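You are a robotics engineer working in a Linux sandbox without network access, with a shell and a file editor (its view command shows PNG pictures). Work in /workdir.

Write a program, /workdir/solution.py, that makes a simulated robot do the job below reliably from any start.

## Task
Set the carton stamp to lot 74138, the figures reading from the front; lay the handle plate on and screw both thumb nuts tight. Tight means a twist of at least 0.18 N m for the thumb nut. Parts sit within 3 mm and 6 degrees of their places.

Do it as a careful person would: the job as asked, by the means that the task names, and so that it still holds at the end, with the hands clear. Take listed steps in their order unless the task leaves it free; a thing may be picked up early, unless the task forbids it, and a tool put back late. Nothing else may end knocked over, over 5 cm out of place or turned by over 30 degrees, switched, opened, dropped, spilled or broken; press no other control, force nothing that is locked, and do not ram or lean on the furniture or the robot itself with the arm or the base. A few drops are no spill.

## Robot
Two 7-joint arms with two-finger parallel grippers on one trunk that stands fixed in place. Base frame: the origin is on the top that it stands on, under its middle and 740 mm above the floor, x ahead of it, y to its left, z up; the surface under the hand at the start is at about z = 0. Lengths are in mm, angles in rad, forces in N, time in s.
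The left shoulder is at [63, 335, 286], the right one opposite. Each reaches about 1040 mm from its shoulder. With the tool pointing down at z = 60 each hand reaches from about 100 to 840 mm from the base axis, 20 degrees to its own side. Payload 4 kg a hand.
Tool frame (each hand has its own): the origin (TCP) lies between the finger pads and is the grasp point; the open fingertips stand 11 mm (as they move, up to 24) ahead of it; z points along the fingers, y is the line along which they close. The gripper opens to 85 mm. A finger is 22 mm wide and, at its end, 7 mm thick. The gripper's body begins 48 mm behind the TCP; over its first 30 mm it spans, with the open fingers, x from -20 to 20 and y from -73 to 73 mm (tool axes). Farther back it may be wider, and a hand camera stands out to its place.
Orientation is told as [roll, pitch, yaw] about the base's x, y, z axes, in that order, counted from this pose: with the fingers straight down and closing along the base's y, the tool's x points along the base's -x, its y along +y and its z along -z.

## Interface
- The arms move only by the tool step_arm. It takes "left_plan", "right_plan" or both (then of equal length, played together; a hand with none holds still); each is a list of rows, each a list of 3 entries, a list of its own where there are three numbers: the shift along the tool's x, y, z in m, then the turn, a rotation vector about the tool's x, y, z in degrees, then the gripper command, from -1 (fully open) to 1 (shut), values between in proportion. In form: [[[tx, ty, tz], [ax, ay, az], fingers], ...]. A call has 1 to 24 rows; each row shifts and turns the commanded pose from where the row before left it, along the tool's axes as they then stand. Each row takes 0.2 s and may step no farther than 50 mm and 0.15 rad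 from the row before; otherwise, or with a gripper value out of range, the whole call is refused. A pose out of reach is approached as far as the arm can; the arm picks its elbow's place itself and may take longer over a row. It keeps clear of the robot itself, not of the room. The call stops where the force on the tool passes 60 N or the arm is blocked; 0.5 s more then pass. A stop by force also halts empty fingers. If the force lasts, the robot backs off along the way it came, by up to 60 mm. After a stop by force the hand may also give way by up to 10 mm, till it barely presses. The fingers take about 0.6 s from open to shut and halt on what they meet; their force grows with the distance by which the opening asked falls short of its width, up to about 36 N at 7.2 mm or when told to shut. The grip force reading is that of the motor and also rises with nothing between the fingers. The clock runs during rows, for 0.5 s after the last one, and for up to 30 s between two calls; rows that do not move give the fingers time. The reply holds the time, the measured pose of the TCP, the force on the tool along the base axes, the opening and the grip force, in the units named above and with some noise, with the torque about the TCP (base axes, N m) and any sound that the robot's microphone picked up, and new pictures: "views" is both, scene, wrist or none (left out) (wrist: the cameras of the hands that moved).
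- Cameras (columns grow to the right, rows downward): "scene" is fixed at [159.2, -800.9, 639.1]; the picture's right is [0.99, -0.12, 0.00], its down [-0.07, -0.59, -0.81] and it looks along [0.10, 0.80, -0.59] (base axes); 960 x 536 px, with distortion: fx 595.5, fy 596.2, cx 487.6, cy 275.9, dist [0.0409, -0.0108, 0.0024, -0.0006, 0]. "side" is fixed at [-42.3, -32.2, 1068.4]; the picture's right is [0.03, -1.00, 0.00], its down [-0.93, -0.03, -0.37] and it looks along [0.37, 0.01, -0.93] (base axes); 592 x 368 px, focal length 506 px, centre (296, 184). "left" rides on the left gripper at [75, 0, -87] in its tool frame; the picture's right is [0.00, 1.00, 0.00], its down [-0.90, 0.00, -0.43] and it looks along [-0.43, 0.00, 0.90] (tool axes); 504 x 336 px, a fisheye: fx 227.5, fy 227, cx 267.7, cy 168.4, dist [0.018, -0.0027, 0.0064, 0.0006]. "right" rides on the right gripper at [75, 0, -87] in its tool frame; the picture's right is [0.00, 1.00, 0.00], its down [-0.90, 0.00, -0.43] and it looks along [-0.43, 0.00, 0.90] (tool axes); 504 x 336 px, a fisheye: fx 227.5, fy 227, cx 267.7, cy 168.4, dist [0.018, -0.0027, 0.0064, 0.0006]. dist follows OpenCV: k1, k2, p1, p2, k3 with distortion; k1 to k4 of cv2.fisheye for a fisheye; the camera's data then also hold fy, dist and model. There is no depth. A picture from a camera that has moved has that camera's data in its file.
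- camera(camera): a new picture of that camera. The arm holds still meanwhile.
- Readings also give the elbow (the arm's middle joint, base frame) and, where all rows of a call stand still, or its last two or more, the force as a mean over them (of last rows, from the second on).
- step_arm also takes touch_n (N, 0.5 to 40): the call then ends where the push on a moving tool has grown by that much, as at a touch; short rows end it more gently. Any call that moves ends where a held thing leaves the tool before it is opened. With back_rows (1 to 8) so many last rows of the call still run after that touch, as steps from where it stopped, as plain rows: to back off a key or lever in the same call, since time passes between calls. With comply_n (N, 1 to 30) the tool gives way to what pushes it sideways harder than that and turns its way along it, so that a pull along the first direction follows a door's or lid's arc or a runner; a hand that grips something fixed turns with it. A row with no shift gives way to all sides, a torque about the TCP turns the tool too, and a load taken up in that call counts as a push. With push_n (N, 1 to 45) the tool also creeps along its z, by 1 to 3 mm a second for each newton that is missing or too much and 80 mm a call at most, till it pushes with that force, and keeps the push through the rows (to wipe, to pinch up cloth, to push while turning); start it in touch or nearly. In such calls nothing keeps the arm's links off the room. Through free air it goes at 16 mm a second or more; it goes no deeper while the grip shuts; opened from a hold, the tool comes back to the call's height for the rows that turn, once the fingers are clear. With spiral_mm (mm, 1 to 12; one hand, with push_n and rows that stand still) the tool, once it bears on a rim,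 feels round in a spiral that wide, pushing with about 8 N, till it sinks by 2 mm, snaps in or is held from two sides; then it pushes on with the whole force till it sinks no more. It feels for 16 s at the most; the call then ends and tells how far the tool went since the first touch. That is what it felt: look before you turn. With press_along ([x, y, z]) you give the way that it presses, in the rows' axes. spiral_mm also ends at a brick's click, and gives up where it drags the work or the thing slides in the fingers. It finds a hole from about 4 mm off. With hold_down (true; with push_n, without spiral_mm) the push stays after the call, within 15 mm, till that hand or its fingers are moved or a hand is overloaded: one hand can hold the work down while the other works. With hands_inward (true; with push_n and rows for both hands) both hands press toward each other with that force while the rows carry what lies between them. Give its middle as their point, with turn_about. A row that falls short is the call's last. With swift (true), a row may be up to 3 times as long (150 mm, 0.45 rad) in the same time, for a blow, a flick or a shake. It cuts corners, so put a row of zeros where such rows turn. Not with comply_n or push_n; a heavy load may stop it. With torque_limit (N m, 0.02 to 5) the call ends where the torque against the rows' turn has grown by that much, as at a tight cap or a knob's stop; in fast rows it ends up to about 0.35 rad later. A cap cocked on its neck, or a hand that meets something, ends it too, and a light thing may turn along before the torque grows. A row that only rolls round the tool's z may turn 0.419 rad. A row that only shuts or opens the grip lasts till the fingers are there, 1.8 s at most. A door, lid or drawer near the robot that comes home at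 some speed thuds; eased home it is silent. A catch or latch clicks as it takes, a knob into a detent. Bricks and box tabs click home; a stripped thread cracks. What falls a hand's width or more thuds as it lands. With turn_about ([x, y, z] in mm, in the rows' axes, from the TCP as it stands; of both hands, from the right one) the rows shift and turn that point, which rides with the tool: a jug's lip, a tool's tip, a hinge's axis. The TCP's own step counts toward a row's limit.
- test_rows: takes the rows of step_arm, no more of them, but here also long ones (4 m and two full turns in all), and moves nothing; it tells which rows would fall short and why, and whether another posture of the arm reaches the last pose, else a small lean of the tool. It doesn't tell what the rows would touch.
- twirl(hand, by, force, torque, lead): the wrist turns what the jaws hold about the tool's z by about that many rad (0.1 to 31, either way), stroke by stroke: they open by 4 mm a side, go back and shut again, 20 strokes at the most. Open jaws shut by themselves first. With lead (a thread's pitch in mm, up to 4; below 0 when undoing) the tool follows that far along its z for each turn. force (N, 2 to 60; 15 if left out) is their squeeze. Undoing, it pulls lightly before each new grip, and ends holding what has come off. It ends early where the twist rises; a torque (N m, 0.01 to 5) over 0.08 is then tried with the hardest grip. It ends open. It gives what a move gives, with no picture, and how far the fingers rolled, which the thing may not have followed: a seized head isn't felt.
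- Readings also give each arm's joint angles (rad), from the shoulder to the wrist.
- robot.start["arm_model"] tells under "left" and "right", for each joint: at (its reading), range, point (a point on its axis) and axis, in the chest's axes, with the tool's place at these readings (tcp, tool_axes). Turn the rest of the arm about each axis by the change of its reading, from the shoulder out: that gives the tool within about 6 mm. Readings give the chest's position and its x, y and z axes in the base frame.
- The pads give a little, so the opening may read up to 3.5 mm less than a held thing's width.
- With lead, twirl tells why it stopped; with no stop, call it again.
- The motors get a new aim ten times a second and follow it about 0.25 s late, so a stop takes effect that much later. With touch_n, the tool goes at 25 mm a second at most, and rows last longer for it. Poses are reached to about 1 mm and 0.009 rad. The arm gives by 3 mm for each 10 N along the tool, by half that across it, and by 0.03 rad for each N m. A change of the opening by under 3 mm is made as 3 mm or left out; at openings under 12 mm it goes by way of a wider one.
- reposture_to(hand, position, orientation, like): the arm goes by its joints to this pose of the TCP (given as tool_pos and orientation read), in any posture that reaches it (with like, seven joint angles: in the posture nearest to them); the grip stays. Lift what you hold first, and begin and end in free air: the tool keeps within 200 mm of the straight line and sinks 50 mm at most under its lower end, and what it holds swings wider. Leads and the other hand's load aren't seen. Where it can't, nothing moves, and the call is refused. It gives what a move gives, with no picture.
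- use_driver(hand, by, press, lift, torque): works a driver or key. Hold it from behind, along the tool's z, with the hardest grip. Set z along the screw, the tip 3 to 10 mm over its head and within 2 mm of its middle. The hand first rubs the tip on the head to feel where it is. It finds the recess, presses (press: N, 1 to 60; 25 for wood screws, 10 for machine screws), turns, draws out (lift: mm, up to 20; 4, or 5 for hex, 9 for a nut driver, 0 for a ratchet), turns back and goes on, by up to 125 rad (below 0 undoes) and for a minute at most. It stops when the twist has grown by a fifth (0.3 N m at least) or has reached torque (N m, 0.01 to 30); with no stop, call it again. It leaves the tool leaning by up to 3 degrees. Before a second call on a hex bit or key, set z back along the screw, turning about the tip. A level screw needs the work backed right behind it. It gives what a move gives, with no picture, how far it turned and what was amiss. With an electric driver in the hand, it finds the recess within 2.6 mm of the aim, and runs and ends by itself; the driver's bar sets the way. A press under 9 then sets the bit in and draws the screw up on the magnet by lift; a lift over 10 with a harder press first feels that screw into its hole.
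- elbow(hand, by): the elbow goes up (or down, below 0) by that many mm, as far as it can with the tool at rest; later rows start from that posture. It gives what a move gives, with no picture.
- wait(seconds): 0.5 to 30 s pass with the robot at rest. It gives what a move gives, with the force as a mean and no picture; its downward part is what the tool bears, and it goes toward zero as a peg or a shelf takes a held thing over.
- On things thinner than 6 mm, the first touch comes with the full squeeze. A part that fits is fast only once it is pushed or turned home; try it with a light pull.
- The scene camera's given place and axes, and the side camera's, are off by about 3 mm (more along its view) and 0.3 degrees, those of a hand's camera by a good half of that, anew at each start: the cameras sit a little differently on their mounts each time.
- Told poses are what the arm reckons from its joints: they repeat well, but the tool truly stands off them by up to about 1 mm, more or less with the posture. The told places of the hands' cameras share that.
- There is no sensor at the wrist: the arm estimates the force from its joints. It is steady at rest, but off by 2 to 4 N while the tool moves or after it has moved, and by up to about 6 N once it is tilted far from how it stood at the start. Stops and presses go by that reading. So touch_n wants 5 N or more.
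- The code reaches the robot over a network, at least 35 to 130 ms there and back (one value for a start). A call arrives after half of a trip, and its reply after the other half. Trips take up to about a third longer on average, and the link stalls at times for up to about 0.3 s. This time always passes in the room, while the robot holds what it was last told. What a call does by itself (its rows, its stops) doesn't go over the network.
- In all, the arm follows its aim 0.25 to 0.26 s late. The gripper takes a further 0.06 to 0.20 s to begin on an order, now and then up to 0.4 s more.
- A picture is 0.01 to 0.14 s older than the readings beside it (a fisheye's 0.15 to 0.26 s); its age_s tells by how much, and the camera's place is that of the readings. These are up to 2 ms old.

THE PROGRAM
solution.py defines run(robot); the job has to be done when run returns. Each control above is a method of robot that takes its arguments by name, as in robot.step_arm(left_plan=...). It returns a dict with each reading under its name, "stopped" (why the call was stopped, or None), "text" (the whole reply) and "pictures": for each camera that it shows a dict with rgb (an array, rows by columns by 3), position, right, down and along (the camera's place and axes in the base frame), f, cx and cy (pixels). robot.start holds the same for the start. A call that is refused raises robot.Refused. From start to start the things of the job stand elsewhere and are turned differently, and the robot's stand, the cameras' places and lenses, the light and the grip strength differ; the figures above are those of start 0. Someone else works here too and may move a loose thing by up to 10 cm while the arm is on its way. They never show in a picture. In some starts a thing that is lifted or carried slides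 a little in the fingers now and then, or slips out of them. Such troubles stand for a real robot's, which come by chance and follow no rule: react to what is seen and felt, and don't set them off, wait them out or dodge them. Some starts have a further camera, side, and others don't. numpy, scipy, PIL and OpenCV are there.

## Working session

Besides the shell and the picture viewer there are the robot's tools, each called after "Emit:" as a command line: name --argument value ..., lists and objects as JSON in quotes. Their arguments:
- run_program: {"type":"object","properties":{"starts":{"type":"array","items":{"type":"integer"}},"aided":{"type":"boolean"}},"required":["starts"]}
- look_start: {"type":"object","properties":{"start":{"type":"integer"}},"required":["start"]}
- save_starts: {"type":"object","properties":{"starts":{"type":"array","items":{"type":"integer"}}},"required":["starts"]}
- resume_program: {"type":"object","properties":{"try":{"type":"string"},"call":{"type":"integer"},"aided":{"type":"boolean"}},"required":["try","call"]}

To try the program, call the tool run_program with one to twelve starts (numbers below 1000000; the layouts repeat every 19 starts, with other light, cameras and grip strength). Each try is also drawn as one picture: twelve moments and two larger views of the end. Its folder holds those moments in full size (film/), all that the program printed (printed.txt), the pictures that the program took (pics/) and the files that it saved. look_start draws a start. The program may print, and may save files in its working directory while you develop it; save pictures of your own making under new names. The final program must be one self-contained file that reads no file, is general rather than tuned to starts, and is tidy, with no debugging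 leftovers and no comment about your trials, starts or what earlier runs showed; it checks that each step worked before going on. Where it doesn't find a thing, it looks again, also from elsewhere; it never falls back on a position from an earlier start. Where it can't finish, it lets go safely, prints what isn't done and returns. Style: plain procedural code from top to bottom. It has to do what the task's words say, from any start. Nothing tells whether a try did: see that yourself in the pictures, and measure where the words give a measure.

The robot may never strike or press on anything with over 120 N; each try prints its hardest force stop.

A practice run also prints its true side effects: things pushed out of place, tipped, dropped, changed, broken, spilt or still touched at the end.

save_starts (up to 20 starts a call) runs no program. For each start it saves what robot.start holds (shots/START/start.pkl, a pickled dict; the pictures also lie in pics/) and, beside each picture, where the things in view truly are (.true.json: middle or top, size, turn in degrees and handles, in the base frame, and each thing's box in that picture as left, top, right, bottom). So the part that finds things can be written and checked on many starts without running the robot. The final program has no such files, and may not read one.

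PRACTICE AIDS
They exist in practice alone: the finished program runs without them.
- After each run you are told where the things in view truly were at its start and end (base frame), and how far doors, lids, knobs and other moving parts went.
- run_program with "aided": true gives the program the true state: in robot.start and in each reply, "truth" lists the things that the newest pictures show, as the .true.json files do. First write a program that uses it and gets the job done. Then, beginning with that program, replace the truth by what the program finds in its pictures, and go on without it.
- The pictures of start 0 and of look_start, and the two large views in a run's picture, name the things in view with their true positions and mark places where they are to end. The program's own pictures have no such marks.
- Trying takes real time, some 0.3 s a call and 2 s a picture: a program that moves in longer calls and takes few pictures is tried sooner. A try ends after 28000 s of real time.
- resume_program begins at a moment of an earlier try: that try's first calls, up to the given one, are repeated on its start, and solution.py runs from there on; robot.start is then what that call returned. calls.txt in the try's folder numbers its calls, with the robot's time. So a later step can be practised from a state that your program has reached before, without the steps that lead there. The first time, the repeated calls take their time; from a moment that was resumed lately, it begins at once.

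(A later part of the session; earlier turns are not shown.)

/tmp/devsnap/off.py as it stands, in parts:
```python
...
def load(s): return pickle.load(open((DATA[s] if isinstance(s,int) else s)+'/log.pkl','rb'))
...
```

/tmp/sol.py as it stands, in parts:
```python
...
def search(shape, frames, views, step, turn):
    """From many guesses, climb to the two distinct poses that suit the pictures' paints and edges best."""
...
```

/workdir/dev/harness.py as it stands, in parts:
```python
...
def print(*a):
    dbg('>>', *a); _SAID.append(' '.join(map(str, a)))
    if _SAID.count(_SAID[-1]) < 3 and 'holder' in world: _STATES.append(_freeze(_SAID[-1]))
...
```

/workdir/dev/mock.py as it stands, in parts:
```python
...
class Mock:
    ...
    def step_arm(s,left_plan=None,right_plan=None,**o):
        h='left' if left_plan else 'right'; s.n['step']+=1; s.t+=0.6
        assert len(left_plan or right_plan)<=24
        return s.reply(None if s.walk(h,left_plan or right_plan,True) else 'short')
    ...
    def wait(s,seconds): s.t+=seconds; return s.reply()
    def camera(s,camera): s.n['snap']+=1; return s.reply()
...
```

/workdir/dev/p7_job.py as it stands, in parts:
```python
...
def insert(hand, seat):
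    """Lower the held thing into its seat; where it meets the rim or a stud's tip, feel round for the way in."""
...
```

```bash
cd /workdir; for r in runs/023*; do echo "== $r"; grep -E "twirl|>>|plate slope|nut rise" $r/debug.txt | sed -E 's/p=\[([^]]*)\] o=.*F=\[[^]]*\]/\1/; s/\{.by.: //; s/, .torque.:/ tq/; s/, .lead.: [-0-9.]*\}//' | cut -c1-260; done
```

```text
== runs/023_start107
>> the left arm cannot follow its path
>> the type is no longer where it was
nut rise 8.489433725076935
   [574] t=866.6 twirl r 17.718582566246432 tq 0.3 247.7, 60.3, 86.9 fingers rolled: 14.137 strokes: 6 [ 1.57  0.65  0.66  1.89 -0.55  0.78 -2.97]
   [576] t=940.1 twirl r 17.718582566246432 tq 0.3 247.7, 61.0, 84.2 fingers rolled: 15.708 strokes: 6 [ 1.6   0.68  0.71  1.87 -0.58  0.82 -2.94]
nut rise 3.0536863650577573
   [595] t=1004.9 twirl r 8.814989121865661 tq 0.3 248.2, 60.2, 83.2 fingers rolled: 8.814 strokes: 4 [ 1.29  0.59  0.26  1.89 -0.23  0.68 -1.35]
nut rise 0.3991058122652049
nut rise 0.3991058122652049
nut rise 8.274161678974068
   [646] t=1126.2 twirl r 17.718582566246432 tq 0.3 246.9, -100.0, 86.4 fingers rolled: 15.708 strokes: 6 [ 1.71  0.6   1.16  2.33 -0.88  0.75 -3.05]
   [648] t=1199.0 twirl r 17.718582566246432 tq 0.3 248.0, -99.8, 83.4 fingers rolled: 15.708 strokes: 6 [ 1.7   0.62  1.15  2.32 -0.88  0.76 -3.07]
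nut rise 0.3991058122652049
nut rise 1.4567794692509963
nut rise 0.3991058122652049
nut rise 1.4567794692509963
   [668] t=1257.5 twirl r 18 tq 0.3 247.7, -99.9, 81.2 fingers rolled: 5.603 strokes: 4 stopped: the twist at the wrist rose to the torque asked for [ 1.42  0.45  0.71  2.33 -0.61  0.53 -1.25]
   [687] t=1289.3 twirl r 18 tq 0.3 248.5, 60.6, 82.4 fingers rolled: 0.0 strokes: 2 stopped: the twist at the wrist rose to the torque asked for [ 1.42  0.62  0.43  1.87 -0.36  0.73 -0.26]
   [706] t=1324.6 twirl r 18 tq 0.45 247.4, -99.5, 82.2 fingers rolled: 0.297 strokes: 2 stopped: the twist at the wrist rose to the torque asked for [ 1.58  0.52  0.94  2.33 -0.76  0.63 -1.59]
   [708] t=1337.7 twirl r 18 tq 0.45 247.6, -99.1, 81.6 fingers rolled: 0.035 strokes: 2 stopped: the twist at the wrist rose to the torque asked for [ 1.6   0.54  0.98  2.33 -0.79  0.65 -1.73]
   [710] t=1350.4 twirl r 18 tq 0.45 247.3, -101.0, 81.5 fingers rolled: 0.017 strokes: 2 stopped: the twist at the wrist rose to the torque asked for [ 1.61  0.54  1.    2.33 -0.81  0.65 -1.81]
   [729] t=1383.1 twirl r 18 tq 0.45 247.3, 60.2, 82.3 fingers rolled: 0.017 strokes: 2 stopped: the twist at the wrist rose to the torque asked for [ 1.46  0.62  0.5   1.88 -0.42  0.74 -0.23]
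   [731] t=1395.5 twirl r 18 tq 0.45 247.8, 60.2, 82.1 fingers rolled: 0.0 strokes: 2 stopped: the twist at the wrist rose to the torque asked for [ 1.45  0.62  0.48  1.88 -0.41  0.74 -0.24]
   [733] t=1408.1 twirl r 18 tq 0.45 247.4, 60.0, 81.8 fingers rolled: 0.0 strokes: 2 stopped: the twist at the wrist rose to the torque asked for [ 1.45  0.62  0.47  1.88 -0.41  0.73 -0.25]
plate slope 0.37808256336020885 [247.49 -19.21  78.61]
>> The stamp is set to lot 74138, with the plate on and both nuts tight.
== runs/023_start108
nut rise 7.65325992844943
   [452] t=661.8 twirl l 17.718582566246432 tq 0.3 298.4, 111.9, 86.2 fingers rolled: 17.279 strokes: 6 [-0.09  0.85 -1.27  2.19  1.05  0.96  2.89]
   [454] t=734.5 twirl l 17.718582566246432 tq 0.3 297.6, 110.4, 82.7 fingers rolled: 15.708 strokes: 6 [-0.06  0.85 -1.26  2.2   1.07  0.97  2.86]
nut rise 1.6203179967448733
nut rise 1.6203179967448733
nut rise 8.0134082775769
   [505] t=855.8 twirl l 17.718582566246432 tq 0.3 298.1, -49.4, 86.0 fingers rolled: 17.279 strokes: 6 [ 0.36  0.94 -1.12  1.78  0.96  1.08  2.89]
   [507] t=928.8 twirl l 17.718582566246432 tq 0.3 298.5, -49.6, 83.6 fingers rolled: 15.708 strokes: 6 [ 0.36  0.94 -1.12  1.8   0.98  1.07  2.87]
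nut rise 1.6203179967448733
nut rise 1.4409351507121215
nut rise 1.6203179967448733
nut rise 1.4409351507121215
   [526] t=981.5 twirl l 18 tq 0.3 298.8, 110.8, 81.9 fingers rolled: 5.847 strokes: 4 stopped: the twist at the wrist rose to the torque asked for [ 0.03  0.69 -1.03  2.2   0.91  0.77  2.2 ]
   [545] t=1030.9 twirl l 18 tq 0.3 298.4, -48.7, 82.3 fingers rolled: 3.264 strokes: 4 stopped: the twist at the wrist rose to the torque asked for [ 0.69  0.68 -0.47  1.8   0.41  0.77  0.38]
   [564] t=1063.7 twirl l 18 tq 0.45 298.2, 110.8, 81.8 fingers rolled: 0.017 strokes: 2 stopped: the twist at the wrist rose to the torque asked for [ 0.83  0.43  0.11  2.23 -0.09  0.49 -1.4 ]
   [566] t=1075.9 twirl l 18 tq 0.45 299.1, 111.1, 81.6 fingers rolled: 0.017 strokes: 2 stopped: the twist at the wrist rose to the torque asked for [ 0.82  0.43  0.1   2.22 -0.09  0.49 -1.37]
   [568] t=1088.7 twirl l 18 tq 0.45 299.6, 111.4, 81.6 fingers rolled: 0.0 strokes: 2 stopped: the twist at the wrist rose to the torque asked for [ 0.81  0.43  0.1   2.23 -0.1   0.49 -1.36]
   [587] t=1125.7 twirl l 18 tq 0.45 297.8, -49.7, 81.7 fingers rolled: 1.047 strokes: 2 stopped: the twist at the wrist rose to the torque asked for [ 0.92  0.62 -0.14  1.81  0.12  0.72 -0.56]
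   [589] t=1138.2 twirl l 18 tq 0.45 298.8, -49.6, 81.8 fingers rolled: 0.017 strokes: 2 stopped: the twist at the wrist rose to the torque asked for [ 0.9   0.62 -0.15  1.81  0.13  0.72 -0.52]
   [591] t=1150.7 twirl l 18 tq 0.45 298.6, -49.3, 81.8 fingers rolled: 0.0 strokes: 2 stopped: the twist at the wrist rose to the torque asked for [ 0.9   0.62 -0.15  1.81  0.12  0.72 -0.52]
plate slope 0.11893209730630969 [299.02  31.5   78.55]
>> The stamp is set to lot 74138, with the plate on and both nuts tight.
== runs/023_start109
nut rise 8.604133443168138
   [417] t=619.9 twirl r 17.718582566246432 tq 0.3 348.4, -39.7, 88.2 fingers rolled: 14.312 strokes: 6 [ 1.46  0.74  1.03  1.97 -0.82  0.91 -3.05]
   [419] t=691.9 twirl r 17.718582566246432 tq 0.3 347.7, -39.6, 85.6 fingers rolled: 15.708 strokes: 6 [ 1.46  0.75  1.03  1.97 -0.82  0.91 -3.06]
nut rise 2.706889049086648
nut rise 2.706889049086648
nut rise 2.706889049086648
nut rise 7.91616038567966
   [504] t=851.5 twirl l 17.718582566246432 tq 0.3 347.9, -199.8, 86.3 fingers rolled: 14.486 strokes: 6 [ 0.73  1.03 -0.78  1.18  0.7   1.18  2.79]
   [506] t=924.1 twirl l 17.718582566246432 tq 0.3 348.3, -199.3, 82.6 fingers rolled: 15.708 strokes: 6 [ 0.71  1.06 -0.84  1.15  0.75  1.23  2.77]
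nut rise 2.706889049086648
nut rise 3.020411085988755
   [525] t=979.7 twirl l 8.647729326234735 tq 0.3 349.4, -198.8, 81.8 fingers rolled: 8.657 strokes: 4 [ 0.72  1.04 -0.79  1.17  0.72  1.19  2.44]
nut rise 2.706889049086648
nut rise 0.018529894537913094
nut rise 2.706889049086648
nut rise 0.018529894537913094
   [544] t=1051.5 twirl l 18 tq 0.3 348.8, -40.0, 84.0 fingers rolled: 4.869 strokes: 6 stopped: it turns too hard, or the strokes slip, at about 0.24 N m [ 0.72  0.67 -0.26  1.73  0.21  0.78  0.31]
   [546] t=1069.0 twirl l 18 tq 0.3 348.5, -39.9, 83.7 fingers rolled: 0.942 strokes: 2 stopped: the twist at the wrist rose to the torque asked for [ 0.72  0.67 -0.27  1.73  0.22  0.77  0.32]
   [565] t=1101.0 twirl l 18 tq 0.3 348.0, -200.2, 81.4 fingers rolled: 0.384 strokes: 2 stopped: the twist at the wrist rose to the torque asked for [ 0.99  0.92 -0.17  1.18  0.15  1.06 -0.19]
   [584] t=1158.2 twirl l 18 tq 0.45 348.5, -39.4, 82.0 fingers rolled: 5.411 strokes: 5 stopped: the twist at the wrist rose to the torque asked for [ 0.6   0.7  -0.47  1.74  0.42  0.8   0.58]
   [586] t=1173.6 twirl l 18 tq 0.45 348.4, -40.6, 81.7 fingers rolled: 0.663 strokes: 2 stopped: the twist at the wrist rose to the torque asked for [ 0.64  0.69 -0.41  1.74  0.37  0.78  0.39]
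   [588] t=1210.1 twirl l 18 tq 0.45 348.6, -39.3, 81.7 fingers rolled: 3.176 strokes: 5 stopped: the twist at the wrist rose to the torque asked for [ 0.6   0.7  -0.47  1.74  0.42  0.79  0.62]
   [607] t=1242.9 twirl l 18 tq 0.45 347.4, -199.1, 81.4 fingers rolled: 0.838 strokes: 2 stopped: the twist at the wrist rose to the torque asked for [ 0.88  0.94 -0.41  1.19  0.38  1.08  0.47]
   [609] t=1278.2 twirl l 18 tq 0.45 347.5, -199.0, 81.6 fingers rolled: 2.845 strokes: 5 stopped: the twist at the wrist rose to the torque asked for [ 0.89  0.94 -0.37  1.19  0.34  1.07  0.5 ]
   [611] t=1305.7 twirl l 18 tq 0.45 347.6, -198.8, 81.9 fingers rolled: 2.827 strokes: 4 stopped: the twist at the wrist rose to the torque asked for [ 0.9   0.93 -0.35  1.18  0.31  1.08  0.52]
plate slope -0.1420365492963346 [ 348.18 -118.79   78.18]
>> The stamp is set to lot 74138, with the plate on and both nuts tight.
== runs/023_start110
nut rise 7.993970313563224
   [499] t=772.0 twirl r 17.718582566246432 tq 0.3 248.0, -90.5, 86.6 fingers rolled: 17.715 strokes: 6 [ 1.34  0.43  0.57  2.29 -0.45  0.54 -2.17]
   [501] t=833.6 twirl r 17.718582566246432 tq 0.3 247.4, -91.5, 83.2 fingers rolled: 13.963 strokes: 5 [ 1.72  0.64  1.17  2.31 -0.9   0.78 -3.05]
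nut rise 2.4780615003710054
nut rise 2.4780615003710054
nut rise 2.4780615003710054
nut rise 8.526246024389152
   [587] t=1001.7 twirl l 17.718582566246432 tq 0.3 248.0, -249.8, 87.4 fingers rolled: 14.835 strokes: 6 [ 0.92  1.06 -0.81  1.12  0.73  1.24  2.69]
   [589] t=1074.8 twirl l 17.718582566246432 tq 0.3 248.6, -249.8, 83.7 fingers rolled: 15.882 strokes: 6 [ 0.9   1.07 -0.85  1.14  0.78  1.24  2.83]
nut rise 2.4780615003710054
nut rise 2.185894951208091
nut rise 2.4780615003710054
nut rise 2.185894951208091
   [608] t=1137.0 twirl l 18 tq 0.3 248.9, -89.2, 82.3 fingers rolled: 8.203 strokes: 5 stopped: the twist at the wrist rose to the torque asked for [ 0.65  0.8  -0.79  1.75  0.7   0.91  1.71]
   [627] t=1189.4 twirl l 18 tq 0.3 247.7, -249.4, 81.9 fingers rolled: 4.084 strokes: 4 stopped: it turns too hard, or the strokes slip, at about 0.25 N m [ 0.99  1.   -0.6   1.15  0.55  1.15  1.41]
   [646] t=1234.9 twirl l 18 tq 0.45 248.9, -89.2, 83.2 fingers rolled: 2.443 strokes: 3 stopped: the twist at the wrist rose to the torque asked for [ 0.92  0.67 -0.35  1.76  0.3   0.77  0.55]
   [648] t=1265.5 twirl l 18 tq 0.45 248.2, -91.0, 82.2 fingers rolled: 3.7 strokes: 4 stopped: the twist at the wrist rose to the torque asked for [ 0.9   0.68 -0.38  1.76  0.34  0.77  0.49]
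   [650] t=1298.5 twirl l 18 tq 0.45 248.3, -90.7, 82.0 fingers rolled: 4.922 strokes: 4 stopped: the twist at the wrist rose to the torque asked for [ 0.76  0.73 -0.61  1.75  0.55  0.83  1.12]
   [673] t=1357.0 twirl l 18 tq 0.45 247.4, -249.8, 80.5 fingers rolled: 4.049 strokes: 4 stopped: the twist at the wrist rose to the torque asked for [ 1.11  0.94 -0.3   1.15  0.28  1.08  0.23]
   [675] t=1388.5 twirl l 18 tq 0.45 247.5, -250.6, 81.9 fingers rolled: 3.7 strokes: 4 stopped: the twist at the wrist rose to the torque asked for [ 1.13  0.94 -0.28  1.15  0.26  1.09  0.23]
   [677] t=1418.2 twirl l 18 tq 0.45 247.3, -249.3, 82.0 fingers rolled: 3.7 strokes: 4 stopped: the twist at the wrist rose to the torque asked for [ 1.13  0.93 -0.27  1.16  0.25  1.07  0.23]
plate slope -0.2702699868040887 [ 247.86 -170.49   79.33]
>> The stamp is set to lot 74138, with the plate on and both nuts tight.
== runs/023_start111
nut rise 8.229751616695708
   [406] t=606.8 twirl l 17.718582566246432 tq 0.3 247.0, 60.4, 84.8 fingers rolled: 17.279 strokes: 6 [ 0.15  0.86 -1.27  2.19  1.07  0.98  2.91]
   [408] t=667.2 twirl l 17.718582566246432 tq 0.3 248.6, 59.8, 83.8 fingers rolled: 12.566 strokes: 5 [ 0.15  0.88 -1.28  2.17  1.08  1.    2.91]
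nut rise 2.269003911495652
>> the left hand did not get where it was sent (stopped in row 3 (left hand): the held thing left the tool; the commanded pose is now the measured one)
nut rise 2.269003911495652
nut rise 2.269003911495652
nut rise 7.98441543283991
   [491] t=835.6 twirl r 17.718582566246432 tq 0.3 248.2, -100.5, 85.4 fingers rolled: 15.01 strokes: 6 [ 1.75  0.68  1.26  2.33 -0.94  0.83 -3.06]
   [493] t=909.2 twirl r 17.718582566246432 tq 0.3 247.7, -100.0, 82.9 fingers rolled: 15.708 strokes: 6 [ 1.72  0.66  1.22  2.33 -0.94  0.81 -3.06]
nut rise 2.269003911495652
nut rise 2.024895113651752
nut rise 2.269003911495652
nut rise 2.024895113651752
   [513] t=990.3 twirl r 18 tq 0.3 248.2, 59.7, 82.6 fingers rolled: 10.315 strokes: 6 stopped: the twist at the wrist rose to the torque asked for [ 1.06  0.6  -0.07  1.85  0.05  0.7   0.2 ]
   [532] t=1042.0 twirl r 18 tq 0.3 247.7, -99.4, 82.1 fingers rolled: 3.176 strokes: 4 stopped: it turns too hard, or the strokes slip, at about 0.21 N m [ 1.2   0.4   0.4   2.31 -0.34  0.48 -1.31]
   [534] t=1070.7 twirl r 18 tq 0.3 247.0, -99.4, 81.6 fingers rolled: 2.443 strokes: 4 stopped: the twist at the wrist rose to the torque asked for [ 1.13  0.4   0.31  2.31 -0.27  0.46 -0.75]
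   [553] t=1123.8 twirl r 18 tq 0.45 248.7, 60.5, 83.6 fingers rolled: 4.712 strokes: 4 stopped: the twist at the wrist rose to the torque asked for [ 1.19  0.58  0.11  1.87 -0.11  0.68 -0.5 ]
   [555] t=1199.5 twirl r 18 tq 0.45 249.2, 60.0, 81.5 fingers rolled: 10.437 strokes: 9 [ 1.28  0.59  0.24  1.87 -0.22  0.7  -1.43]
   [557] t=1281.6 twirl r 18 tq 0.45 248.4, 60.3, 82.2 fingers rolled: 12.654 strokes: 7 stopped: it turns too hard, or the strokes slip, at about 0.43 N m [ 1.41  0.61  0.43  1.89 -0.38  0.72 -2.05]
   [559] t=1346.0 twirl r 18 tq 0.45 248.0, 60.8, 82.0 fingers rolled: 8.866 strokes: 5 [ 1.29  0.59  0.26  1.89 -0.25  0.68 -1.61]
   [561] t=1381.2 twirl r 18 tq 0.45 248.3, 60.7, 80.7 fingers rolled: 1.955 strokes: 5 stopped: the twist at the wrist rose to the torque asked for [ 1.1   0.59 -0.01  1.87  0.01  0.68 -0.85]
   [580] t=1461.2 twirl r 18 tq 0.45 249.2, -99.6, 84.7 fingers rolled: 12.043 strokes: 5 [ 1.68  0.59  1.12  2.32 -0.85  0.73 -3.06]
   [582] t=1530.6 twirl r 18 tq 0.45 246.5, -99.5, 83.7 fingers rolled: 12.566 strokes: 5 [ 1.69  0.59  1.11  2.33 -0.86  0.72 -3.05]
   [584] t=1575.4 twirl r 18 tq 0.45 247.2, -99.6, 81.9 fingers rolled: 5.533 strokes: 4 stopped: the twist at the wrist rose to the torque asked for [ 1.32  0.43  0.56  2.32 -0.47  0.51 -1.71]
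   [586] t=1631.1 twirl r 18 tq 0.45 247.6, -99.0, 83.6 fingers rolled: 6.318 strokes: 6 stopped: the twist at the wrist rose to the torque asked for [ 1.26  0.41  0.47  2.31 -0.38  0.49 -1.22]
   [588] t=1691.0 twirl r 18 tq 0.45 247.5, -99.5, 83.0 fingers rolled: 7.749 strokes: 6 stopped: the twist at the wrist rose to the torque asked for [ 1.39  0.44  0.65  2.31 -0.52  0.54 -1.89]
plate slope -0.5132367573165846 [248.31 -19.46  79.19]
>> The stamp is set to lot 74138, with the plate on and both nuts tight.
== runs/023_start112
>> the type is no longer where it was
nut rise 7.8895581669639085
   [429] t=662.7 twirl r 17.718582566246432 tq 0.3 348.6, 109.7, 87.0 fingers rolled: 14.486 strokes: 6 [ 1.35  0.8   0.63  1.55 -0.55  0.97 -3.01]
   [431] t=736.3 twirl r 17.718582566246432 tq 0.3 347.0, 109.0, 83.7 fingers rolled: 15.708 strokes: 6 [ 1.39  0.82  0.69  1.55 -0.59  0.98 -2.98]
nut rise 2.7174260796524408
nut rise 2.7174260796524408
nut rise 8.623330327220287
   [482] t=852.9 twirl r 17.718582566246432 tq 0.3 347.7, -50.4, 87.0 fingers rolled: 14.835 strokes: 6 [ 1.44  0.71  0.99  2.   -0.79  0.87 -3.06]
   [484] t=925.9 twirl r 17.718582566246432 tq 0.3 347.2, -50.3, 82.8 fingers rolled: 15.708 strokes: 6 [ 1.42  0.72  0.97  1.99 -0.79  0.87 -3.06]
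nut rise 2.7174260796524408
nut rise 1.6269928365945319
nut rise 2.7174260796524408
nut rise 1.6269928365945319
   [512] t=1008.5 twirl r 18 tq 0.3 347.1, 109.9, 82.7 fingers rolled: 9.128 strokes: 5 stopped: the twist at the wrist rose to the torque asked for [ 1.23  0.76  0.4   1.55 -0.35  0.89 -1.52]
   [531] t=1075.7 twirl r 18 tq 0.3 347.5, -50.7, 82.7 fingers rolled: 5.114 strokes: 7 stopped: the twist at the wrist rose to the torque asked for [ 0.93  0.55  0.23  1.97 -0.2   0.65 -1.03]
   [550] t=1157.4 twirl r 18 tq 0.45 346.8, 109.3, 80.7 fingers rolled: 9.25 strokes: 7 [ 1.64  1.5   1.85  1.56 -1.5   1.85 -3.06]
   [552] t=1183.8 twirl r 18 tq 0.45 348.1, 109.9, 82.8 fingers rolled: 0.96 strokes: 2 stopped: the twist at the wrist rose to the torque asked for [ 1.36  0.81  0.63  1.54 -0.55  0.97 -0.62]
   [554] t=1196.6 twirl r 18 tq 0.45 347.5, 109.4, 81.3 fingers rolled: 0.017 strokes: 2 stopped: the twist at the wrist rose to the torque asked for [ 1.35  0.81  0.62  1.54 -0.54  0.96 -0.64]
   [556] t=1233.2 twirl r 18 tq 0.45 348.6, 109.1, 81.5 fingers rolled: 2.653 strokes: 5 stopped: the twist at the wrist rose to the torque asked for [ 1.29  0.79  0.51  1.54 -0.44  0.93 -0.92]
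   [575] t=1268.7 twirl r 18 tq 0.45 347.8, -50.9, 81.5 fingers rolled: 0.995 strokes: 2 stopped: the twist at the wrist rose to the torque asked for [ 1.14  0.58  0.53  1.99 -0.45  0.69 -0.82]
   [577] t=1281.4 twirl r 18 tq 0.45 346.8, -50.6, 82.7 fingers rolled: 0.035 strokes: 2 stopped: the twist at the wrist rose to the torque asked for [ 1.16  0.58  0.56  1.99 -0.47  0.69 -0.93]
   [579] t=1294.6 twirl r 18 tq 0.45 347.7, -50.5, 82.2 fingers rolled: 0.017 strokes: 2 stopped: the twist at the wrist rose to the torque asked for [ 1.17  0.59  0.56  1.99 -0.47  0.7  -0.97]
plate slope 0.2601427135471093 [348.25  29.36  78.  ]
>> The stamp is set to lot 74138, with the plate on and both nuts tight.
```

```bash
cd /workdir; cat /tmp/test_tq.py; cat /tmp/t29.py; grep -il "crack\|sound" runs/023*/debug.txt; cat > /tmp/t35.py <<'E'
import sys; sys.path.insert(0,'/workdir/dev')
from off import *
import re
for d in sorted(glob.glob('/workdir/runs/023*')):
    D=load(d); L=open(d+'/debug.txt').read().split('\n')
    ev=[(int(re.match(r'\s*\[(\d+)\]',l)[1]),'twirl tq%s y=%s %s'%(re.search(r"torque': ([\d.]+)",l)[1],re.search(r'p=\[[^,]*, ([^,]*)',l)[1],re.search(r'rolled: [\d.]+',l)[0]+l.split('strokes')[1][:70])) for l in L if ' twirl ' in l]
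    first=[n for n,t in ev if 'tq0.3' in t and 'stopped' in t][0]-12
    last=None
    for e in D['log']:
        if e['call']>first:
            t=sorted([(t['centre'][1],t['yaw']) for t in e['truth'] or [] if t['name']=='thumb nut'])
            ev.append((e['call'],t))
    print(d, 'grip', max(float(x) for x in re.findall(r' g=([\d.]+)',open(d+'/debug.txt').read())))
    for n,t in sorted(ev,key=lambda e:e[0]):
        if n>first and t!=last: print('  ',n,t)
        last=t
E
python /tmp/t35.py | cut -c1-150
```

```text
def _yaw(r, nut):
    ts = [t for t in r.get('truth', []) if 'nut' in t['name'] and abs(t['centre'][1] - nut['frame'][1, 3]) < 20]
    return ts[0]['yaw'] if ts else None
def _twirls(nut, torques, test=False):
    robot = state['robot']
    if not nut['views']: examine(nut)
    choice = plan(nut, nut["frame"] @ pose(about(Z, np.arange(24) * np.pi / 12)), np.zeros(24), True)
    hand = choice['hand']; over = (reach_round(nut, choice) - nut['frame'])[:3, 3]
    r = robot.wait(seconds=1); dbg('TQ begin', round(nut['frame'][1, 3]), _yaw(r, nut))
    for k, tq in enumerate(torques):
        if k: move(hand, [steered(hand, pose(tool_of(hand)[:3, :3], nut["frame"][:3, 3] + over))])
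        r = note(hand, robot.twirl(hand=hand, by=18, torque=tq, lead=THREAD_PITCH))
        dbg('TQ', round(nut['frame'][1, 3]), tq, 'yaw', _yaw(r, nut), 'rolled', r.get('fingers rolled'), r.get('strokes'), r['stopped'], [l for l in r['text'].split('\n') if 'sound' in l or 'heard' in l or 'crack' in l])
    if test:
        r = robot.wait(seconds=2); dbg('TORQUE open', r[hand + '_ft_torque'])
        fingers(hand, 0)
        r = robot.wait(seconds=2); dbg('TORQUE shut', r[hand + '_ft_torque'], gap_of(hand))
        for sign, n in ((1, 8), (-1, 16)):
            for _ in range(n):
                r = robot.step_arm(**{hand + '_plan': [[[0, 0, 0], [0, 0, 0.25 * sign], 1]] * 2 + [[[0, 0, 0], [0, 0, 0], 1]] * 3})
                dbg('TORQUE', sign, r[hand + '_orientation'][2], r[hand + '_ft_torque'], _yaw(r, nut))
        note(hand, r)
    release(hand); examine(nut)
def tighten_nuts():
    if not start_nuts():
        return False
    a, b = sorted(seated("nut"), key=lambda nut: -nut["frame"][2, 3])
    for torques, test in (([0.3], 0), ([0.3] * 3, 0), ([0.45] * 3, 0), ([0.6] * 3, 1), ([0.9] * 2, 0)):
        for nut in (a, b):
            try: _twirls(nut, torques, test)
            except Trouble as trouble:
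                print(trouble)
                for hand in HANDS: let_go(hand)
    return True
import re,glob,sys,numpy as np
np.set_printoptions(precision=2,suppress=True,linewidth=200)
for run in sorted(glob.glob('runs/'+sys.argv[1]+'_start*')):
    print(run); last={}; rows=[]; line=''
    for l in open(run+'/debug.txt'):
        w=l.split()
        if l.startswith('TQ begin'):
            if line: print(line)
            y=round(int(w[2])/20); yaw=float(w[3]) if w[3]!='None' else np.nan
            line=f'  y{w[2]:>5} ({(last.get(y,yaw)-yaw+180)%360-180:+.0f})'; last[y]=yaw
        elif l.startswith('TQ'):
            yaw=float(w[4]) if w[4]!='None' else np.nan; d=(last[y]-yaw+90)%360-90; last[y]=yaw
            s='OK' if 'torque asked' in l else 'slip'+re.search(r'about (\S+)',l)[1] if 'about' in l else ' '.join(w[8:14])
            line+=f' | {w[2]}: nut{d:+.0f} roll{np.degrees(float(w[6])):.0f}/{w[7]} {s} {l[l.rindex("["):].strip() if "[]" not in l else ""}'
        elif l.startswith('TORQUE open'): rows=[]; op=eval(l[12:])[2]
        elif l.startswith('TORQUE shut'): gap=w[-1]
        elif l.startswith('TORQUE'):
            g=re.match(r'TORQUE (-?1) (\S+) (\[.*?\]) (\S+)',l); rows.append((eval(g[3])[2],float(g[4]) if g[4]!='None' else np.nan))
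            if len(rows)==24:
                R=np.array(rows); line+=f'\n        test open {op} gap {gap} fwd {np.median(R[3:8,0]):.2f} back {np.median(R[13:,0]):.2f} yaw {R[7,1]-R[0,1]:.0f} {R[-1,1]-R[7,1]:.0f}'; last[y]=R[-1,1]
    print(line)
/workdir/runs/023_start107 grip 39.9
   660 [(-100.0, -101.0), (60.0, 57.0)]
   668 twirl tq0.3 y=-99.9 rolled: 5.603: 4 stopped: the twist at the wrist rose to the torque asked for [ 1.4
   675 [(-100.0, -112.0), (60.0, 57.0)]
   687 twirl tq0.3 y=60.6 rolled: 0.0: 2 stopped: the twist at the wrist rose to the torque asked for [ 1.4
   694 [(-100.0, -112.0), (60.0, 54.0)]
   706 twirl tq0.45 y=-99.5 rolled: 0.297: 2 stopped: the twist at the wrist rose to the torque asked for [ 1.5
   708 twirl tq0.45 y=-99.1 rolled: 0.035: 2 stopped: the twist at the wrist rose to the torque asked for [ 1.6
   710 twirl tq0.45 y=-101.0 rolled: 0.017: 2 stopped: the twist at the wrist rose to the torque asked for [ 1.6
   717 [(-100.0, -156.0), (60.0, 54.0)]
   729 twirl tq0.45 y=60.2 rolled: 0.017: 2 stopped: the twist at the wrist rose to the torque asked for [ 1.4
   731 twirl tq0.45 y=60.2 rolled: 0.0: 2 stopped: the twist at the wrist rose to the torque asked for [ 1.4
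   733 twirl tq0.45 y=60.0 rolled: 0.0: 2 stopped: the twist at the wrist rose to the torque asked for [ 1.4
   740 [(-100.0, -156.0), (60.0, 53.0)]
/workdir/runs/023_start108 grip 37.7
   518 [(-49.0, 167.0), (111.0, 112.0)]
   526 twirl tq0.3 y=110.8 rolled: 5.847: 4 stopped: the twist at the wrist rose to the torque asked for [ 0.0
   533 [(-49.0, 167.0), (111.0, 115.0)]
   545 twirl tq0.3 y=-48.7 rolled: 3.264: 4 stopped: the twist at the wrist rose to the torque asked for [ 0.6
   552 [(-50.0, -68.0), (110.0, 115.0)]
   564 twirl tq0.45 y=110.8 rolled: 0.017: 2 stopped: the twist at the wrist rose to the torque asked for [ 0.8
   566 twirl tq0.45 y=111.1 rolled: 0.017: 2 stopped: the twist at the wrist rose to the torque asked for [ 0.8
   568 twirl tq0.45 y=111.4 rolled: 0.0: 2 stopped: the twist at the wrist rose to the torque asked for [ 0.8
   575 [(-50.0, -68.0), (110.0, 114.0)]
   587 twirl tq0.45 y=-49.7 rolled: 1.047: 2 stopped: the twist at the wrist rose to the torque asked for [ 0.9
   589 twirl tq0.45 y=-49.6 rolled: 0.017: 2 stopped: the twist at the wrist rose to the torque asked for [ 0.9
   591 twirl tq0.45 y=-49.3 rolled: 0.0: 2 stopped: the twist at the wrist rose to the torque asked for [ 0.9
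   598 [(-49.0, -100.0), (111.0, 114.0)]
/workdir/runs/023_start109 grip 26.4
   536 [(-199.0, 12.0), (-39.0, -166.0)]
   544 twirl tq0.3 y=-40.0 rolled: 4.869: 6 stopped: it turns too hard, or the 
   546 twirl tq0.3 y=-39.9 rolled: 0.942: 2 stopped: the twist at the wrist rose to the torque asked for [ 0.7
   553 [(-200.0, 12.0), (-40.0, 122.0)]
   565 twirl tq0.3 y=-200.2 rolled: 0.384: 2 stopped: the twist at the wrist rose to the torque asked for [ 0.9
   572 [(-199.0, 12.0), (-39.0, 121.0)]
   584 twirl tq0.45 y=-39.4 rolled: 5.411: 5 stopped: the twist at the wrist rose to the torque asked for [ 0.6
   586 twirl tq0.45 y=-40.6 rolled: 0.663: 2 stopped: the twist at the wrist rose to the torque asked for [ 0.6
   588 twirl tq0.45 y=-39.3 rolled: 3.176: 5 stopped: the twist at the wrist rose to the torque asked for [ 0.6
   595 [(-200.0, 12.0), (-40.0, 112.0)]
   607 twirl tq0.45 y=-199.1 rolled: 0.838: 2 stopped: the twist at the wrist rose to the torque asked for [ 0.8
   609 twirl tq0.45 y=-199.0 rolled: 2.845: 5 stopped: the twist at the wrist rose to the torque asked for [ 0.8
   611 twirl tq0.45 y=-198.8 rolled: 2.827: 4 stopped: the twist at the wrist rose to the torque asked for [ 0.9
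   618 [(-199.0, 12.0), (-39.0, 112.0)]
/workdir/runs/023_start110 grip 26.5
   600 [(-249.0, 33.0), (-89.0, -113.0)]
   608 twirl tq0.3 y=-89.2 rolled: 8.203: 5 stopped: the twist at the wrist rose to the torque asked for [ 0.6
   615 [(-249.0, 33.0), (-89.0, 139.0)]
   627 twirl tq0.3 y=-249.4 rolled: 4.084: 4 stopped: it turns too hard, or the 
   634 [(-249.0, 120.0), (-89.0, 139.0)]
   646 twirl tq0.45 y=-89.2 rolled: 2.443: 3 stopped: the twist at the wrist rose to the torque asked for [ 0.9
   648 twirl tq0.45 y=-91.0 rolled: 3.7: 4 stopped: the twist at the wrist rose to the torque asked for [ 0.9
   650 twirl tq0.45 y=-90.7 rolled: 4.922: 4 stopped: the twist at the wrist rose to the torque asked for [ 0.7
   657 [(-250.0, 119.0), (-90.0, 138.0)]
   673 twirl tq0.45 y=-249.8 rolled: 4.049: 4 stopped: the twist at the wrist rose to the torque asked for [ 1.1
   675 twirl tq0.45 y=-250.6 rolled: 3.7: 4 stopped: the twist at the wrist rose to the torque asked for [ 1.1
   677 twirl tq0.45 y=-249.3 rolled: 3.7: 4 stopped: the twist at the wrist rose to the torque asked for [ 1.1
   684 [(-250.0, -25.0), (-90.0, 138.0)]
/workdir/runs/023_start111 grip 21.6
   505 [(-100.0, 18.0), (60.0, 111.0)]
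   513 twirl tq0.3 y=59.7 rolled: 10.315: 6 stopped: the twist at the wrist rose to the torque asked for [ 1.0
   520 [(-100.0, 18.0), (60.0, -80.0)]
   532 twirl tq0.3 y=-99.4 rolled: 3.176: 4 stopped: it turns too hard, or the 
   534 twirl tq0.3 y=-99.4 rolled: 2.443: 4 stopped: the twist at the wrist rose to the torque asked for [ 1.1
   541 [(-100.0, 14.0), (60.0, -80.0)]
   553 twirl tq0.45 y=60.5 rolled: 4.712: 4 stopped: the twist at the wrist rose to the torque asked for [ 1.1
   555 twirl tq0.45 y=60.0 rolled: 10.437: 9 [ 1.28  0.59  0.24  1.87 -0.22  0.7  -1.43]
   557 twirl tq0.45 y=60.3 rolled: 12.654: 7 stopped: it turns too hard, or the 
   559 twirl tq0.45 y=60.8 rolled: 8.866: 5 [ 1.29  0.59  0.26  1.89 -0.25  0.68 -1.61]
   561 twirl tq0.45 y=60.7 rolled: 1.955: 5 stopped: the twist at the wrist rose to the torque asked for [ 1.1
   568 [(-100.0, 13.0), (60.0, -80.0)]
   580 twirl tq0.45 y=-99.6 rolled: 12.043: 5 [ 1.68  0.59  1.12  2.32 -0.85  0.73 -3.06]
   582 twirl tq0.45 y=-99.5 rolled: 12.566: 5 [ 1.69  0.59  1.11  2.33 -0.86  0.72 -3.05]
   584 twirl tq0.45 y=-99.6 rolled: 5.533: 4 stopped: the twist at the wrist rose to the torque asked for [ 1.3
   586 twirl tq0.45 y=-99.0 rolled: 6.318: 6 stopped: the twist at the wrist rose to the torque asked for [ 1.2
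   588 twirl tq0.45 y=-99.5 rolled: 7.749: 6 stopped: the twist at the wrist rose to the torque asked for [ 1.3
   595 [(-99.0, -10.0), (61.0, -80.0)]
/workdir/runs/023_start112 grip 25.5
   504 [(-50.0, -150.0), (110.0, -29.0)]
   512 twirl tq0.3 y=109.9 rolled: 9.128: 5 stopped: the twist at the wrist rose to the torque asked for [ 1.2
   519 [(-51.0, -150.0), (109.0, 156.0)]
   531 twirl tq0.3 y=-50.7 rolled: 5.114: 7 stopped: the twist at the wrist rose to the torque asked for [ 0.9
   538 [(-51.0, -138.0), (109.0, 156.0)]
   550 twirl tq0.45 y=109.3 rolled: 9.25: 7 [ 1.64  1.5   1.85  1.56 -1.5   1.85 -3.06]
   552 twirl tq0.45 y=109.9 rolled: 0.96: 2 stopped: the twist at the wrist rose to the torque asked for [ 1.3
   554 twirl tq0.45 y=109.4 rolled: 0.017: 2 stopped: the twist at the wrist rose to the torque asked for [ 1.3
   556 twirl tq0.45 y=109.1 rolled: 2.653: 5 stopped: the twist at the wrist rose to the torque asked for [ 1.2
   563 [(-51.0, -139.0), (109.0, 155.0)]
   575 twirl tq0.45 y=-50.9 rolled: 0.995: 2 stopped: the twist at the wrist rose to the torque asked for [ 1.1
   577 twirl tq0.45 y=-50.6 rolled: 0.035: 2 stopped: the twist at the wrist rose to the torque asked for [ 1.1
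   579 twirl tq0.45 y=-50.5 rolled: 0.017: 2 stopped: the twist at the wrist rose to the torque asked for [ 1.1
   586 [(-50.0, 168.0), (110.0, 155.0)]
```

```bash
cd /workdir; cat > solution.py <<'E'
def run(robot):
    s = robot.start
    hand = min(("left", "right"), key=lambda h: s[h + "_tool_pos"][2])
    y = s[hand + "_tool_pos"][1]
    def yaw(r): return [(t['centre'][1], t['yaw']) for t in r.get('truth', []) if 'nut' in t['name']]
    robot.camera(camera=hand)
    r = robot.wait(seconds=2); print(hand, 'open', r[hand + '_ft_torque'], yaw(r))
    r = robot.step_arm(**{hand + '_plan': [[[0, 0, 0], [0, 0, 0], 1]]})
    r = robot.wait(seconds=2); print('shut', r[hand + '_ft_torque'], r[hand + '_finger_gap'], r[hand + '_grasp_force'], yaw(r))
    for _ in range(20):
        r = robot.step_arm(**{hand + '_plan': [[[0, 0, 0], [0, 0, 0.2], 1]] * 2 + [[[0, 0, 0], [0, 0, 0], 1]] * 3})
        print(r[hand + '_orientation'][2], r[hand + '_ft_torque'][2], yaw(r))
E
```

```text
(no output)
```

Emit:
resume_program --try "023_start110" --call 677 --aided true

```text
start 110: the program ran to its end; ended at 1455 s after 24 calls; force stops 0; side effects: stamp nut is still touched; picture: runs/024_start110/film.png
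truly, at the start (base frame, mm): figure seven type middle [215.0, -37.0, 19.0], turned -90.0 degrees; figure four type middle [268.0, 60.0, 31.0], turned -90.0 degrees; figure one type middle [181.0, 221.0, 10.0], turned -60.0 degrees; figure three type middle [198.0, 60.0, 31.0], turned -90.0 degrees; figure eight type middle [198.0, 10.0, 31.0], turned -90.0 degrees; handle plate middle [310.0, -545.0, 46.0], turned 115.0 degrees; thumb nut middle [287.0, -374.0, 16.0], turned -107.0 degrees; thumb nut middle [149.0, -507.0, 8.0], turned -13.0 degrees; stamp leaflet middle [468.0, -62.0, 133.0], turned -87.0 degrees; stamp parts board middle [259.0, -446.0, 9.0], turned -98.0 degrees; figure two type middle [268.0, 10.0, 31.0], turned -90.0 degrees; figure zero type middle [268.0, 160.0, 31.0], turned -90.0 degrees; type rack middle [233.0, 85.0, 11.0], turned -90.0 degrees; type holder middle [248.0, -170.0, 41.0], turned -90.0 degrees; setting cradle middle [248.0, -170.0, 12.0], turned -90.0 degrees; figure five type middle [198.0, 110.0, 31.0], turned -90.0 degrees
truly, at the end (base frame, mm): figure seven type middle [249.0, -128.0, 26.0], turned -91.0 degrees; figure four type middle [249.0, -149.0, 26.0], turned -90.0 degrees; figure one type middle [248.0, -170.0, 26.0], turned -91.0 degrees; figure three type middle [248.0, -191.0, 26.0], turned -91.0 degrees; figure eight type middle [248.0, -212.0, 26.0], turned -90.0 degrees; handle plate middle [248.0, -170.0, 78.0], turned 90.0 degrees; thumb nut middle [249.0, -90.0, 61.0], turned 138.0 degrees; thumb nut middle [247.0, -250.0, 61.0], turned -25.0 degrees; type holder middle [248.0, -170.0, 41.0], turned -90.0 degrees; setting cradle middle [248.0, -170.0, 12.0], turned -90.0 degrees; stamp parts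 board middle [259.0, -446.0, 9.0], turned -98.0 degrees; figure two type middle [268.0, 10.0, 31.0], turned -90.0 degrees; stamp leaflet middle [468.0, -62.0, 133.0], turned -87.0 degrees; type rack middle [233.0, 85.0, 11.0], turned -90.0 degrees; figure five type middle [198.0, 110.0, 31.0], turned -90.0 degrees; figure zero type middle [268.0, 160.0, 31.0], turned -90.0 degrees
left open [0.29, 0.35, -0.27] [(-90.0, 138.0), (-250.0, -25.0)]
shut [0.41, 0.42, -0.2] 26.1 25.7 [(-90.0, 138.0), (-250.0, -25.0)]
1.499 -0.03 [(-90.0, 138.0), (-250.0, -25.0)]
1.496 0.22 [(-90.0, 138.0), (-250.0, -25.0)]
1.494 0.23 [(-90.0, 138.0), (-250.0, -25.0)]
1.482 0.16 [(-90.0, 138.0), (-250.0, -25.0)]
1.477 0.14 [(-90.0, 138.0), (-250.0, -25.0)]
1.47 0.17 [(-90.0, 138.0), (-250.0, -25.0)]
1.462 0.16 [(-90.0, 138.0), (-250.0, -25.0)]
1.459 0.18 [(-90.0, 138.0), (-250.0, -25.0)]
1.452 0.17 [(-90.0, 138.0), (-250.0, -25.0)]
1.441 0.24 [(-90.0, 138.0), (-250.0, -25.0)]
1.429 0.22 [(-90.0, 138.0), (-250.0, -25.0)]
1.424 0.23 [(-90.0, 138.0), (-250.0, -25.0)]
1.419 0.18 [(-90.0, 138.0), (-250.0, -25.0)]
1.414 0.24 [(-90.0, 138.0), (-250.0, -25.0)]
1.401 0.24 [(-90.0, 138.0), (-250.0, -25.0)]
1.396 0.21 [(-90.0, 138.0), (-250.0, -25.0)]
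1.39 0.23 [(-90.0, 138.0), (-250.0, -25.0)]
1.384 0.24 [(-90.0, 138.0), (-250.0, -25.0)]
1.377 0.22 [(-90.0, 138.0), (-250.0, -25.0)]
1.37 0.2 [(-90.0, 138.0), (-250.0, -25.0)]
```

Emit:
resume_program --try "023_start111" --call 588 --aided true

```text
start 111: the program ran to its end; ended at 1730 s after 24 calls; force stops 0; side effects: stamp nut is still touched; picture: runs/025_start111/film.png
truly, at the start (base frame, mm): figure seven type middle [268.0, 260.0, 31.0], turned -90.0 degrees; figure four type middle [353.0, 191.0, 10.0], turned 174.0 degrees; figure one type middle [198.0, 310.0, 31.0], turned -90.0 degrees; figure three type middle [198.0, 210.0, 31.0], turned -90.0 degrees; figure eight type middle [198.0, 160.0, 31.0], turned -90.0 degrees; handle plate middle [280.0, -265.0, 50.0], turned -81.0 degrees; thumb nut middle [186.0, -271.0, 16.0], turned 26.0 degrees; thumb nut middle [206.0, -349.0, 16.0], turned -42.0 degrees; stamp leaflet middle [505.0, 57.0, 133.0], turned -94.0 degrees; type holder middle [248.0, -20.0, 41.0], turned -90.0 degrees; figure two type middle [268.0, 160.0, 31.0], turned -90.0 degrees; setting cradle middle [248.0, -20.0, 12.0], turned -90.0 degrees; figure zero type middle [268.0, 310.0, 31.0], turned -90.0 degrees; type rack middle [233.0, 235.0, 11.0], turned -90.0 degrees; figure five type middle [198.0, 260.0, 31.0], turned -90.0 degrees; stamp parts board middle [246.0, -271.0, 9.0], turned -81.0 degrees
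truly, at the end (base frame, mm): figure seven type middle [248.0, 22.0, 26.0], turned -91.0 degrees; figure four type middle [248.0, 1.0, 26.0], turned -90.0 degrees; figure one type middle [248.0, -20.0, 26.0], turned -91.0 degrees; figure three type middle [248.0, -41.0, 26.0], turned -90.0 degrees; figure eight type middle [248.0, -62.0, 26.0], turned -91.0 degrees; handle plate middle [248.0, -20.0, 78.0], turned -91.0 degrees; thumb nut middle [249.0, 60.0, 61.0], turned -80.0 degrees; thumb nut middle [247.0, -100.0, 61.0], turned -14.0 degrees; type holder middle [248.0, -20.0, 41.0], turned -91.0 degrees; setting cradle middle [248.0, -20.0, 12.0], turned -90.0 degrees; stamp parts board middle [246.0, -271.0, 9.0], turned -81.0 degrees; figure two type middle [268.0, 160.0, 31.0], turned -90.0 degrees; stamp leaflet middle [505.0, 57.0, 133.0], turned -94.0 degrees; type rack middle [233.0, 235.0, 11.0], turned -90.0 degrees; figure five type middle [198.0, 260.0, 31.0], turned -90.0 degrees; figure zero type middle [268.0, 310.0, 31.0], turned -90.0 degrees
right open [-0.31, 0.18, 0.09] [(61.0, -80.0), (-99.0, -10.0)]
shut [-0.35, 0.17, 0.14] 27.6 20.8 [(61.0, -80.0), (-99.0, -10.0)]
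1.576 0.32 [(61.0, -80.0), (-99.0, -10.0)]
1.573 0.28 [(61.0, -80.0), (-99.0, -10.0)]
1.56 0.3 [(61.0, -80.0), (-99.0, -11.0)]
1.557 0.27 [(61.0, -80.0), (-99.0, -11.0)]
1.553 0.33 [(61.0, -80.0), (-99.0, -11.0)]
1.541 0.26 [(61.0, -80.0), (-99.0, -11.0)]
1.538 0.25 [(61.0, -80.0), (-99.0, -11.0)]
1.525 0.24 [(61.0, -80.0), (-99.0, -12.0)]
1.524 0.22 [(61.0, -80.0), (-99.0, -12.0)]
1.52 0.28 [(61.0, -80.0), (-99.0, -12.0)]
1.508 0.26 [(61.0, -80.0), (-99.0, -12.0)]
1.505 0.32 [(61.0, -80.0), (-99.0, -12.0)]
1.491 0.28 [(61.0, -80.0), (-99.0, -12.0)]
1.487 0.27 [(61.0, -80.0), (-99.0, -13.0)]
1.484 0.31 [(61.0, -80.0), (-99.0, -13.0)]
1.471 0.32 [(61.0, -80.0), (-99.0, -13.0)]
1.468 0.29 [(61.0, -80.0), (-99.0, -13.0)]
1.463 0.32 [(61.0, -80.0), (-99.0, -13.0)]
1.45 0.28 [(61.0, -80.0), (-99.0, -13.0)]
1.447 0.23 [(60.0, -80.0), (-100.0, -14.0)]
```

```bash
cd /workdir; cat > solution.py <<'E'
import numpy as np
def run(robot):
    s = robot.start
    hand = min(("left", "right"), key=lambda h: s[h + "_tool_pos"][2])
    def yaw(r): return [t['yaw'] for t in r.get('truth', []) if 'nut' in t['name']]
    robot.camera(camera=hand)
    def turn(label, grip, step, n):
        T = []; r = robot.step_arm(**{hand + '_plan': [[[0, 0, 0], [0, 0, 0], grip]]}); a = yaw(r)
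        for _ in range(n):
            r = robot.step_arm(**{hand + '_plan': [[[0, 0, 0], [0, 0, step / 2], grip]] * 2 + [[[0, 0, 0], [0, 0, 0], grip]] * 3})
            T.append(r[hand + '_ft_torque'][2])
        print(label, r[hand + '_finger_gap'], r[hand + '_grasp_force'], T, 'median', np.median(T[2:]), a, yaw(r))
    turn('open fwd', 0, 0.5, 10)
    turn('open back', 0, -0.5, 10)
    turn('open fwd', 0, 0.5, 10)
    turn('shut fwd', 1, 0.5, 14)
    turn('shut fwd', 1, 3, 10)
    turn('shut fwd', 1, 3, 10)
    turn('shut fwd', 1, 0.5, 10)
    turn('open fwd', 0, 0.5, 10)
    turn('open fwd', 0, 3, 6)
E
```

```text
(no output)
```

Emit:
resume_program --try "023_start111" --call 588 --aided true

```text
start 111: the program ran to its end; ended at 1844 s after 100 calls; force stops 0; side effects: none; picture: runs/026_start111/film.png
truly, at the start (base frame, mm): figure seven type middle [268.0, 260.0, 31.0], turned -90.0 degrees; figure four type middle [353.0, 191.0, 10.0], turned 174.0 degrees; figure one type middle [198.0, 310.0, 31.0], turned -90.0 degrees; figure three type middle [198.0, 210.0, 31.0], turned -90.0 degrees; figure eight type middle [198.0, 160.0, 31.0], turned -90.0 degrees; handle plate middle [280.0, -265.0, 50.0], turned -81.0 degrees; thumb nut middle [186.0, -271.0, 16.0], turned 26.0 degrees; thumb nut middle [206.0, -349.0, 16.0], turned -42.0 degrees; stamp leaflet middle [505.0, 57.0, 133.0], turned -94.0 degrees; type holder middle [248.0, -20.0, 41.0], turned -90.0 degrees; figure two type middle [268.0, 160.0, 31.0], turned -90.0 degrees; setting cradle middle [248.0, -20.0, 12.0], turned -90.0 degrees; figure zero type middle [268.0, 310.0, 31.0], turned -90.0 degrees; type rack middle [233.0, 235.0, 11.0], turned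 -90.0 degrees; figure five type middle [198.0, 260.0, 31.0], turned -90.0 degrees; stamp parts board middle [246.0, -271.0, 9.0], turned -81.0 degrees
truly, at the end (base frame, mm): figure seven type middle [248.0, 22.0, 26.0], turned -91.0 degrees; figure four type middle [248.0, 1.0, 26.0], turned -91.0 degrees; figure one type middle [248.0, -20.0, 26.0], turned -91.0 degrees; figure three type middle [248.0, -41.0, 26.0], turned -90.0 degrees; figure eight type middle [248.0, -62.0, 26.0], turned -91.0 degrees; handle plate middle [248.0, -21.0, 78.0], turned -91.0 degrees; thumb nut middle [249.0, 60.0, 61.0], turned -80.0 degrees; thumb nut middle [247.0, -100.0, 61.0], turned -14.0 degrees; type holder middle [248.0, -20.0, 41.0], turned -91.0 degrees; setting cradle middle [248.0, -20.0, 12.0], turned -90.0 degrees; stamp parts board middle [246.0, -271.0, 9.0], turned -81.0 degrees; figure two type middle [268.0, 160.0, 31.0], turned -90.0 degrees; stamp leaflet middle [505.0, 57.0, 133.0], turned -94.0 degrees; type rack middle [233.0, 235.0, 11.0], turned -90.0 degrees; figure five type middle [198.0, 260.0, 31.0], turned -90.0 degrees; figure zero type middle [268.0, 310.0, 31.0], turned -90.0 degrees
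open fwd 41.7 0.0 [0.07, 0.07, 0.08, 0.08, 0.07, 0.06, 0.08, 0.07, 0.03, 0.05] median 0.07 [-80.0, -10.0] [-80.0, -10.0]
open back 41.7 0.0 [0.04, 0.0, 0.03, 0.03, 0.01, 0.03, 0.01, 0.0, 0.03, 0.02] median 0.025 [-80.0, -10.0] [-80.0, -10.0]
open fwd 41.7 0.0 [0.03, 0.0, -0.01, -0.01, 0.03, 0.04, 0.05, 0.07, 0.08, 0.09] median 0.045 [-80.0, -10.0] [-80.0, -10.0]
shut fwd 27.9 20.5 [0.28, 0.31, 0.31, 0.32, 0.28, 0.29, 0.29, 0.28, 0.24, 0.24, 0.24, 0.26, 0.25, 0.25] median 0.27 [-80.0, -10.0] [-80.0, -12.0]
shut fwd 26.7 21.3 [0.16, 0.08, 0.09, 0.14, 0.16, 0.16, 0.21, 0.48, 0.47, 0.36] median 0.185 [-80.0, -12.0] [-80.0, -13.0]
shut fwd 27.3 20.7 [0.37, 0.29, 0.22, 0.21, 0.17, 0.18, 0.15, 0.16, 0.15, 0.1] median 0.165 [-80.0, -13.0] [-80.0, -14.0]
shut fwd 26.7 20.6 [0.08, 0.09, 0.0, 0.04, 0.03, 0.07, 0.09, 0.07, 0.05, 0.02] median 0.045 [-80.0, -14.0] [-80.0, -14.0]
open fwd 42.9 0.0 [0.11, 0.09, 0.1, 0.09, 0.11, 0.1, 0.09, 0.09, 0.08, 0.09] median 0.09 [-80.0, -14.0] [-80.0, -14.0]
open fwd 42.9 0.1 [0.11, 0.08, 0.06, 0.06, 0.1, 0.12] median 0.08 [-80.0, -14.0] [-80.0, -14.0]
```

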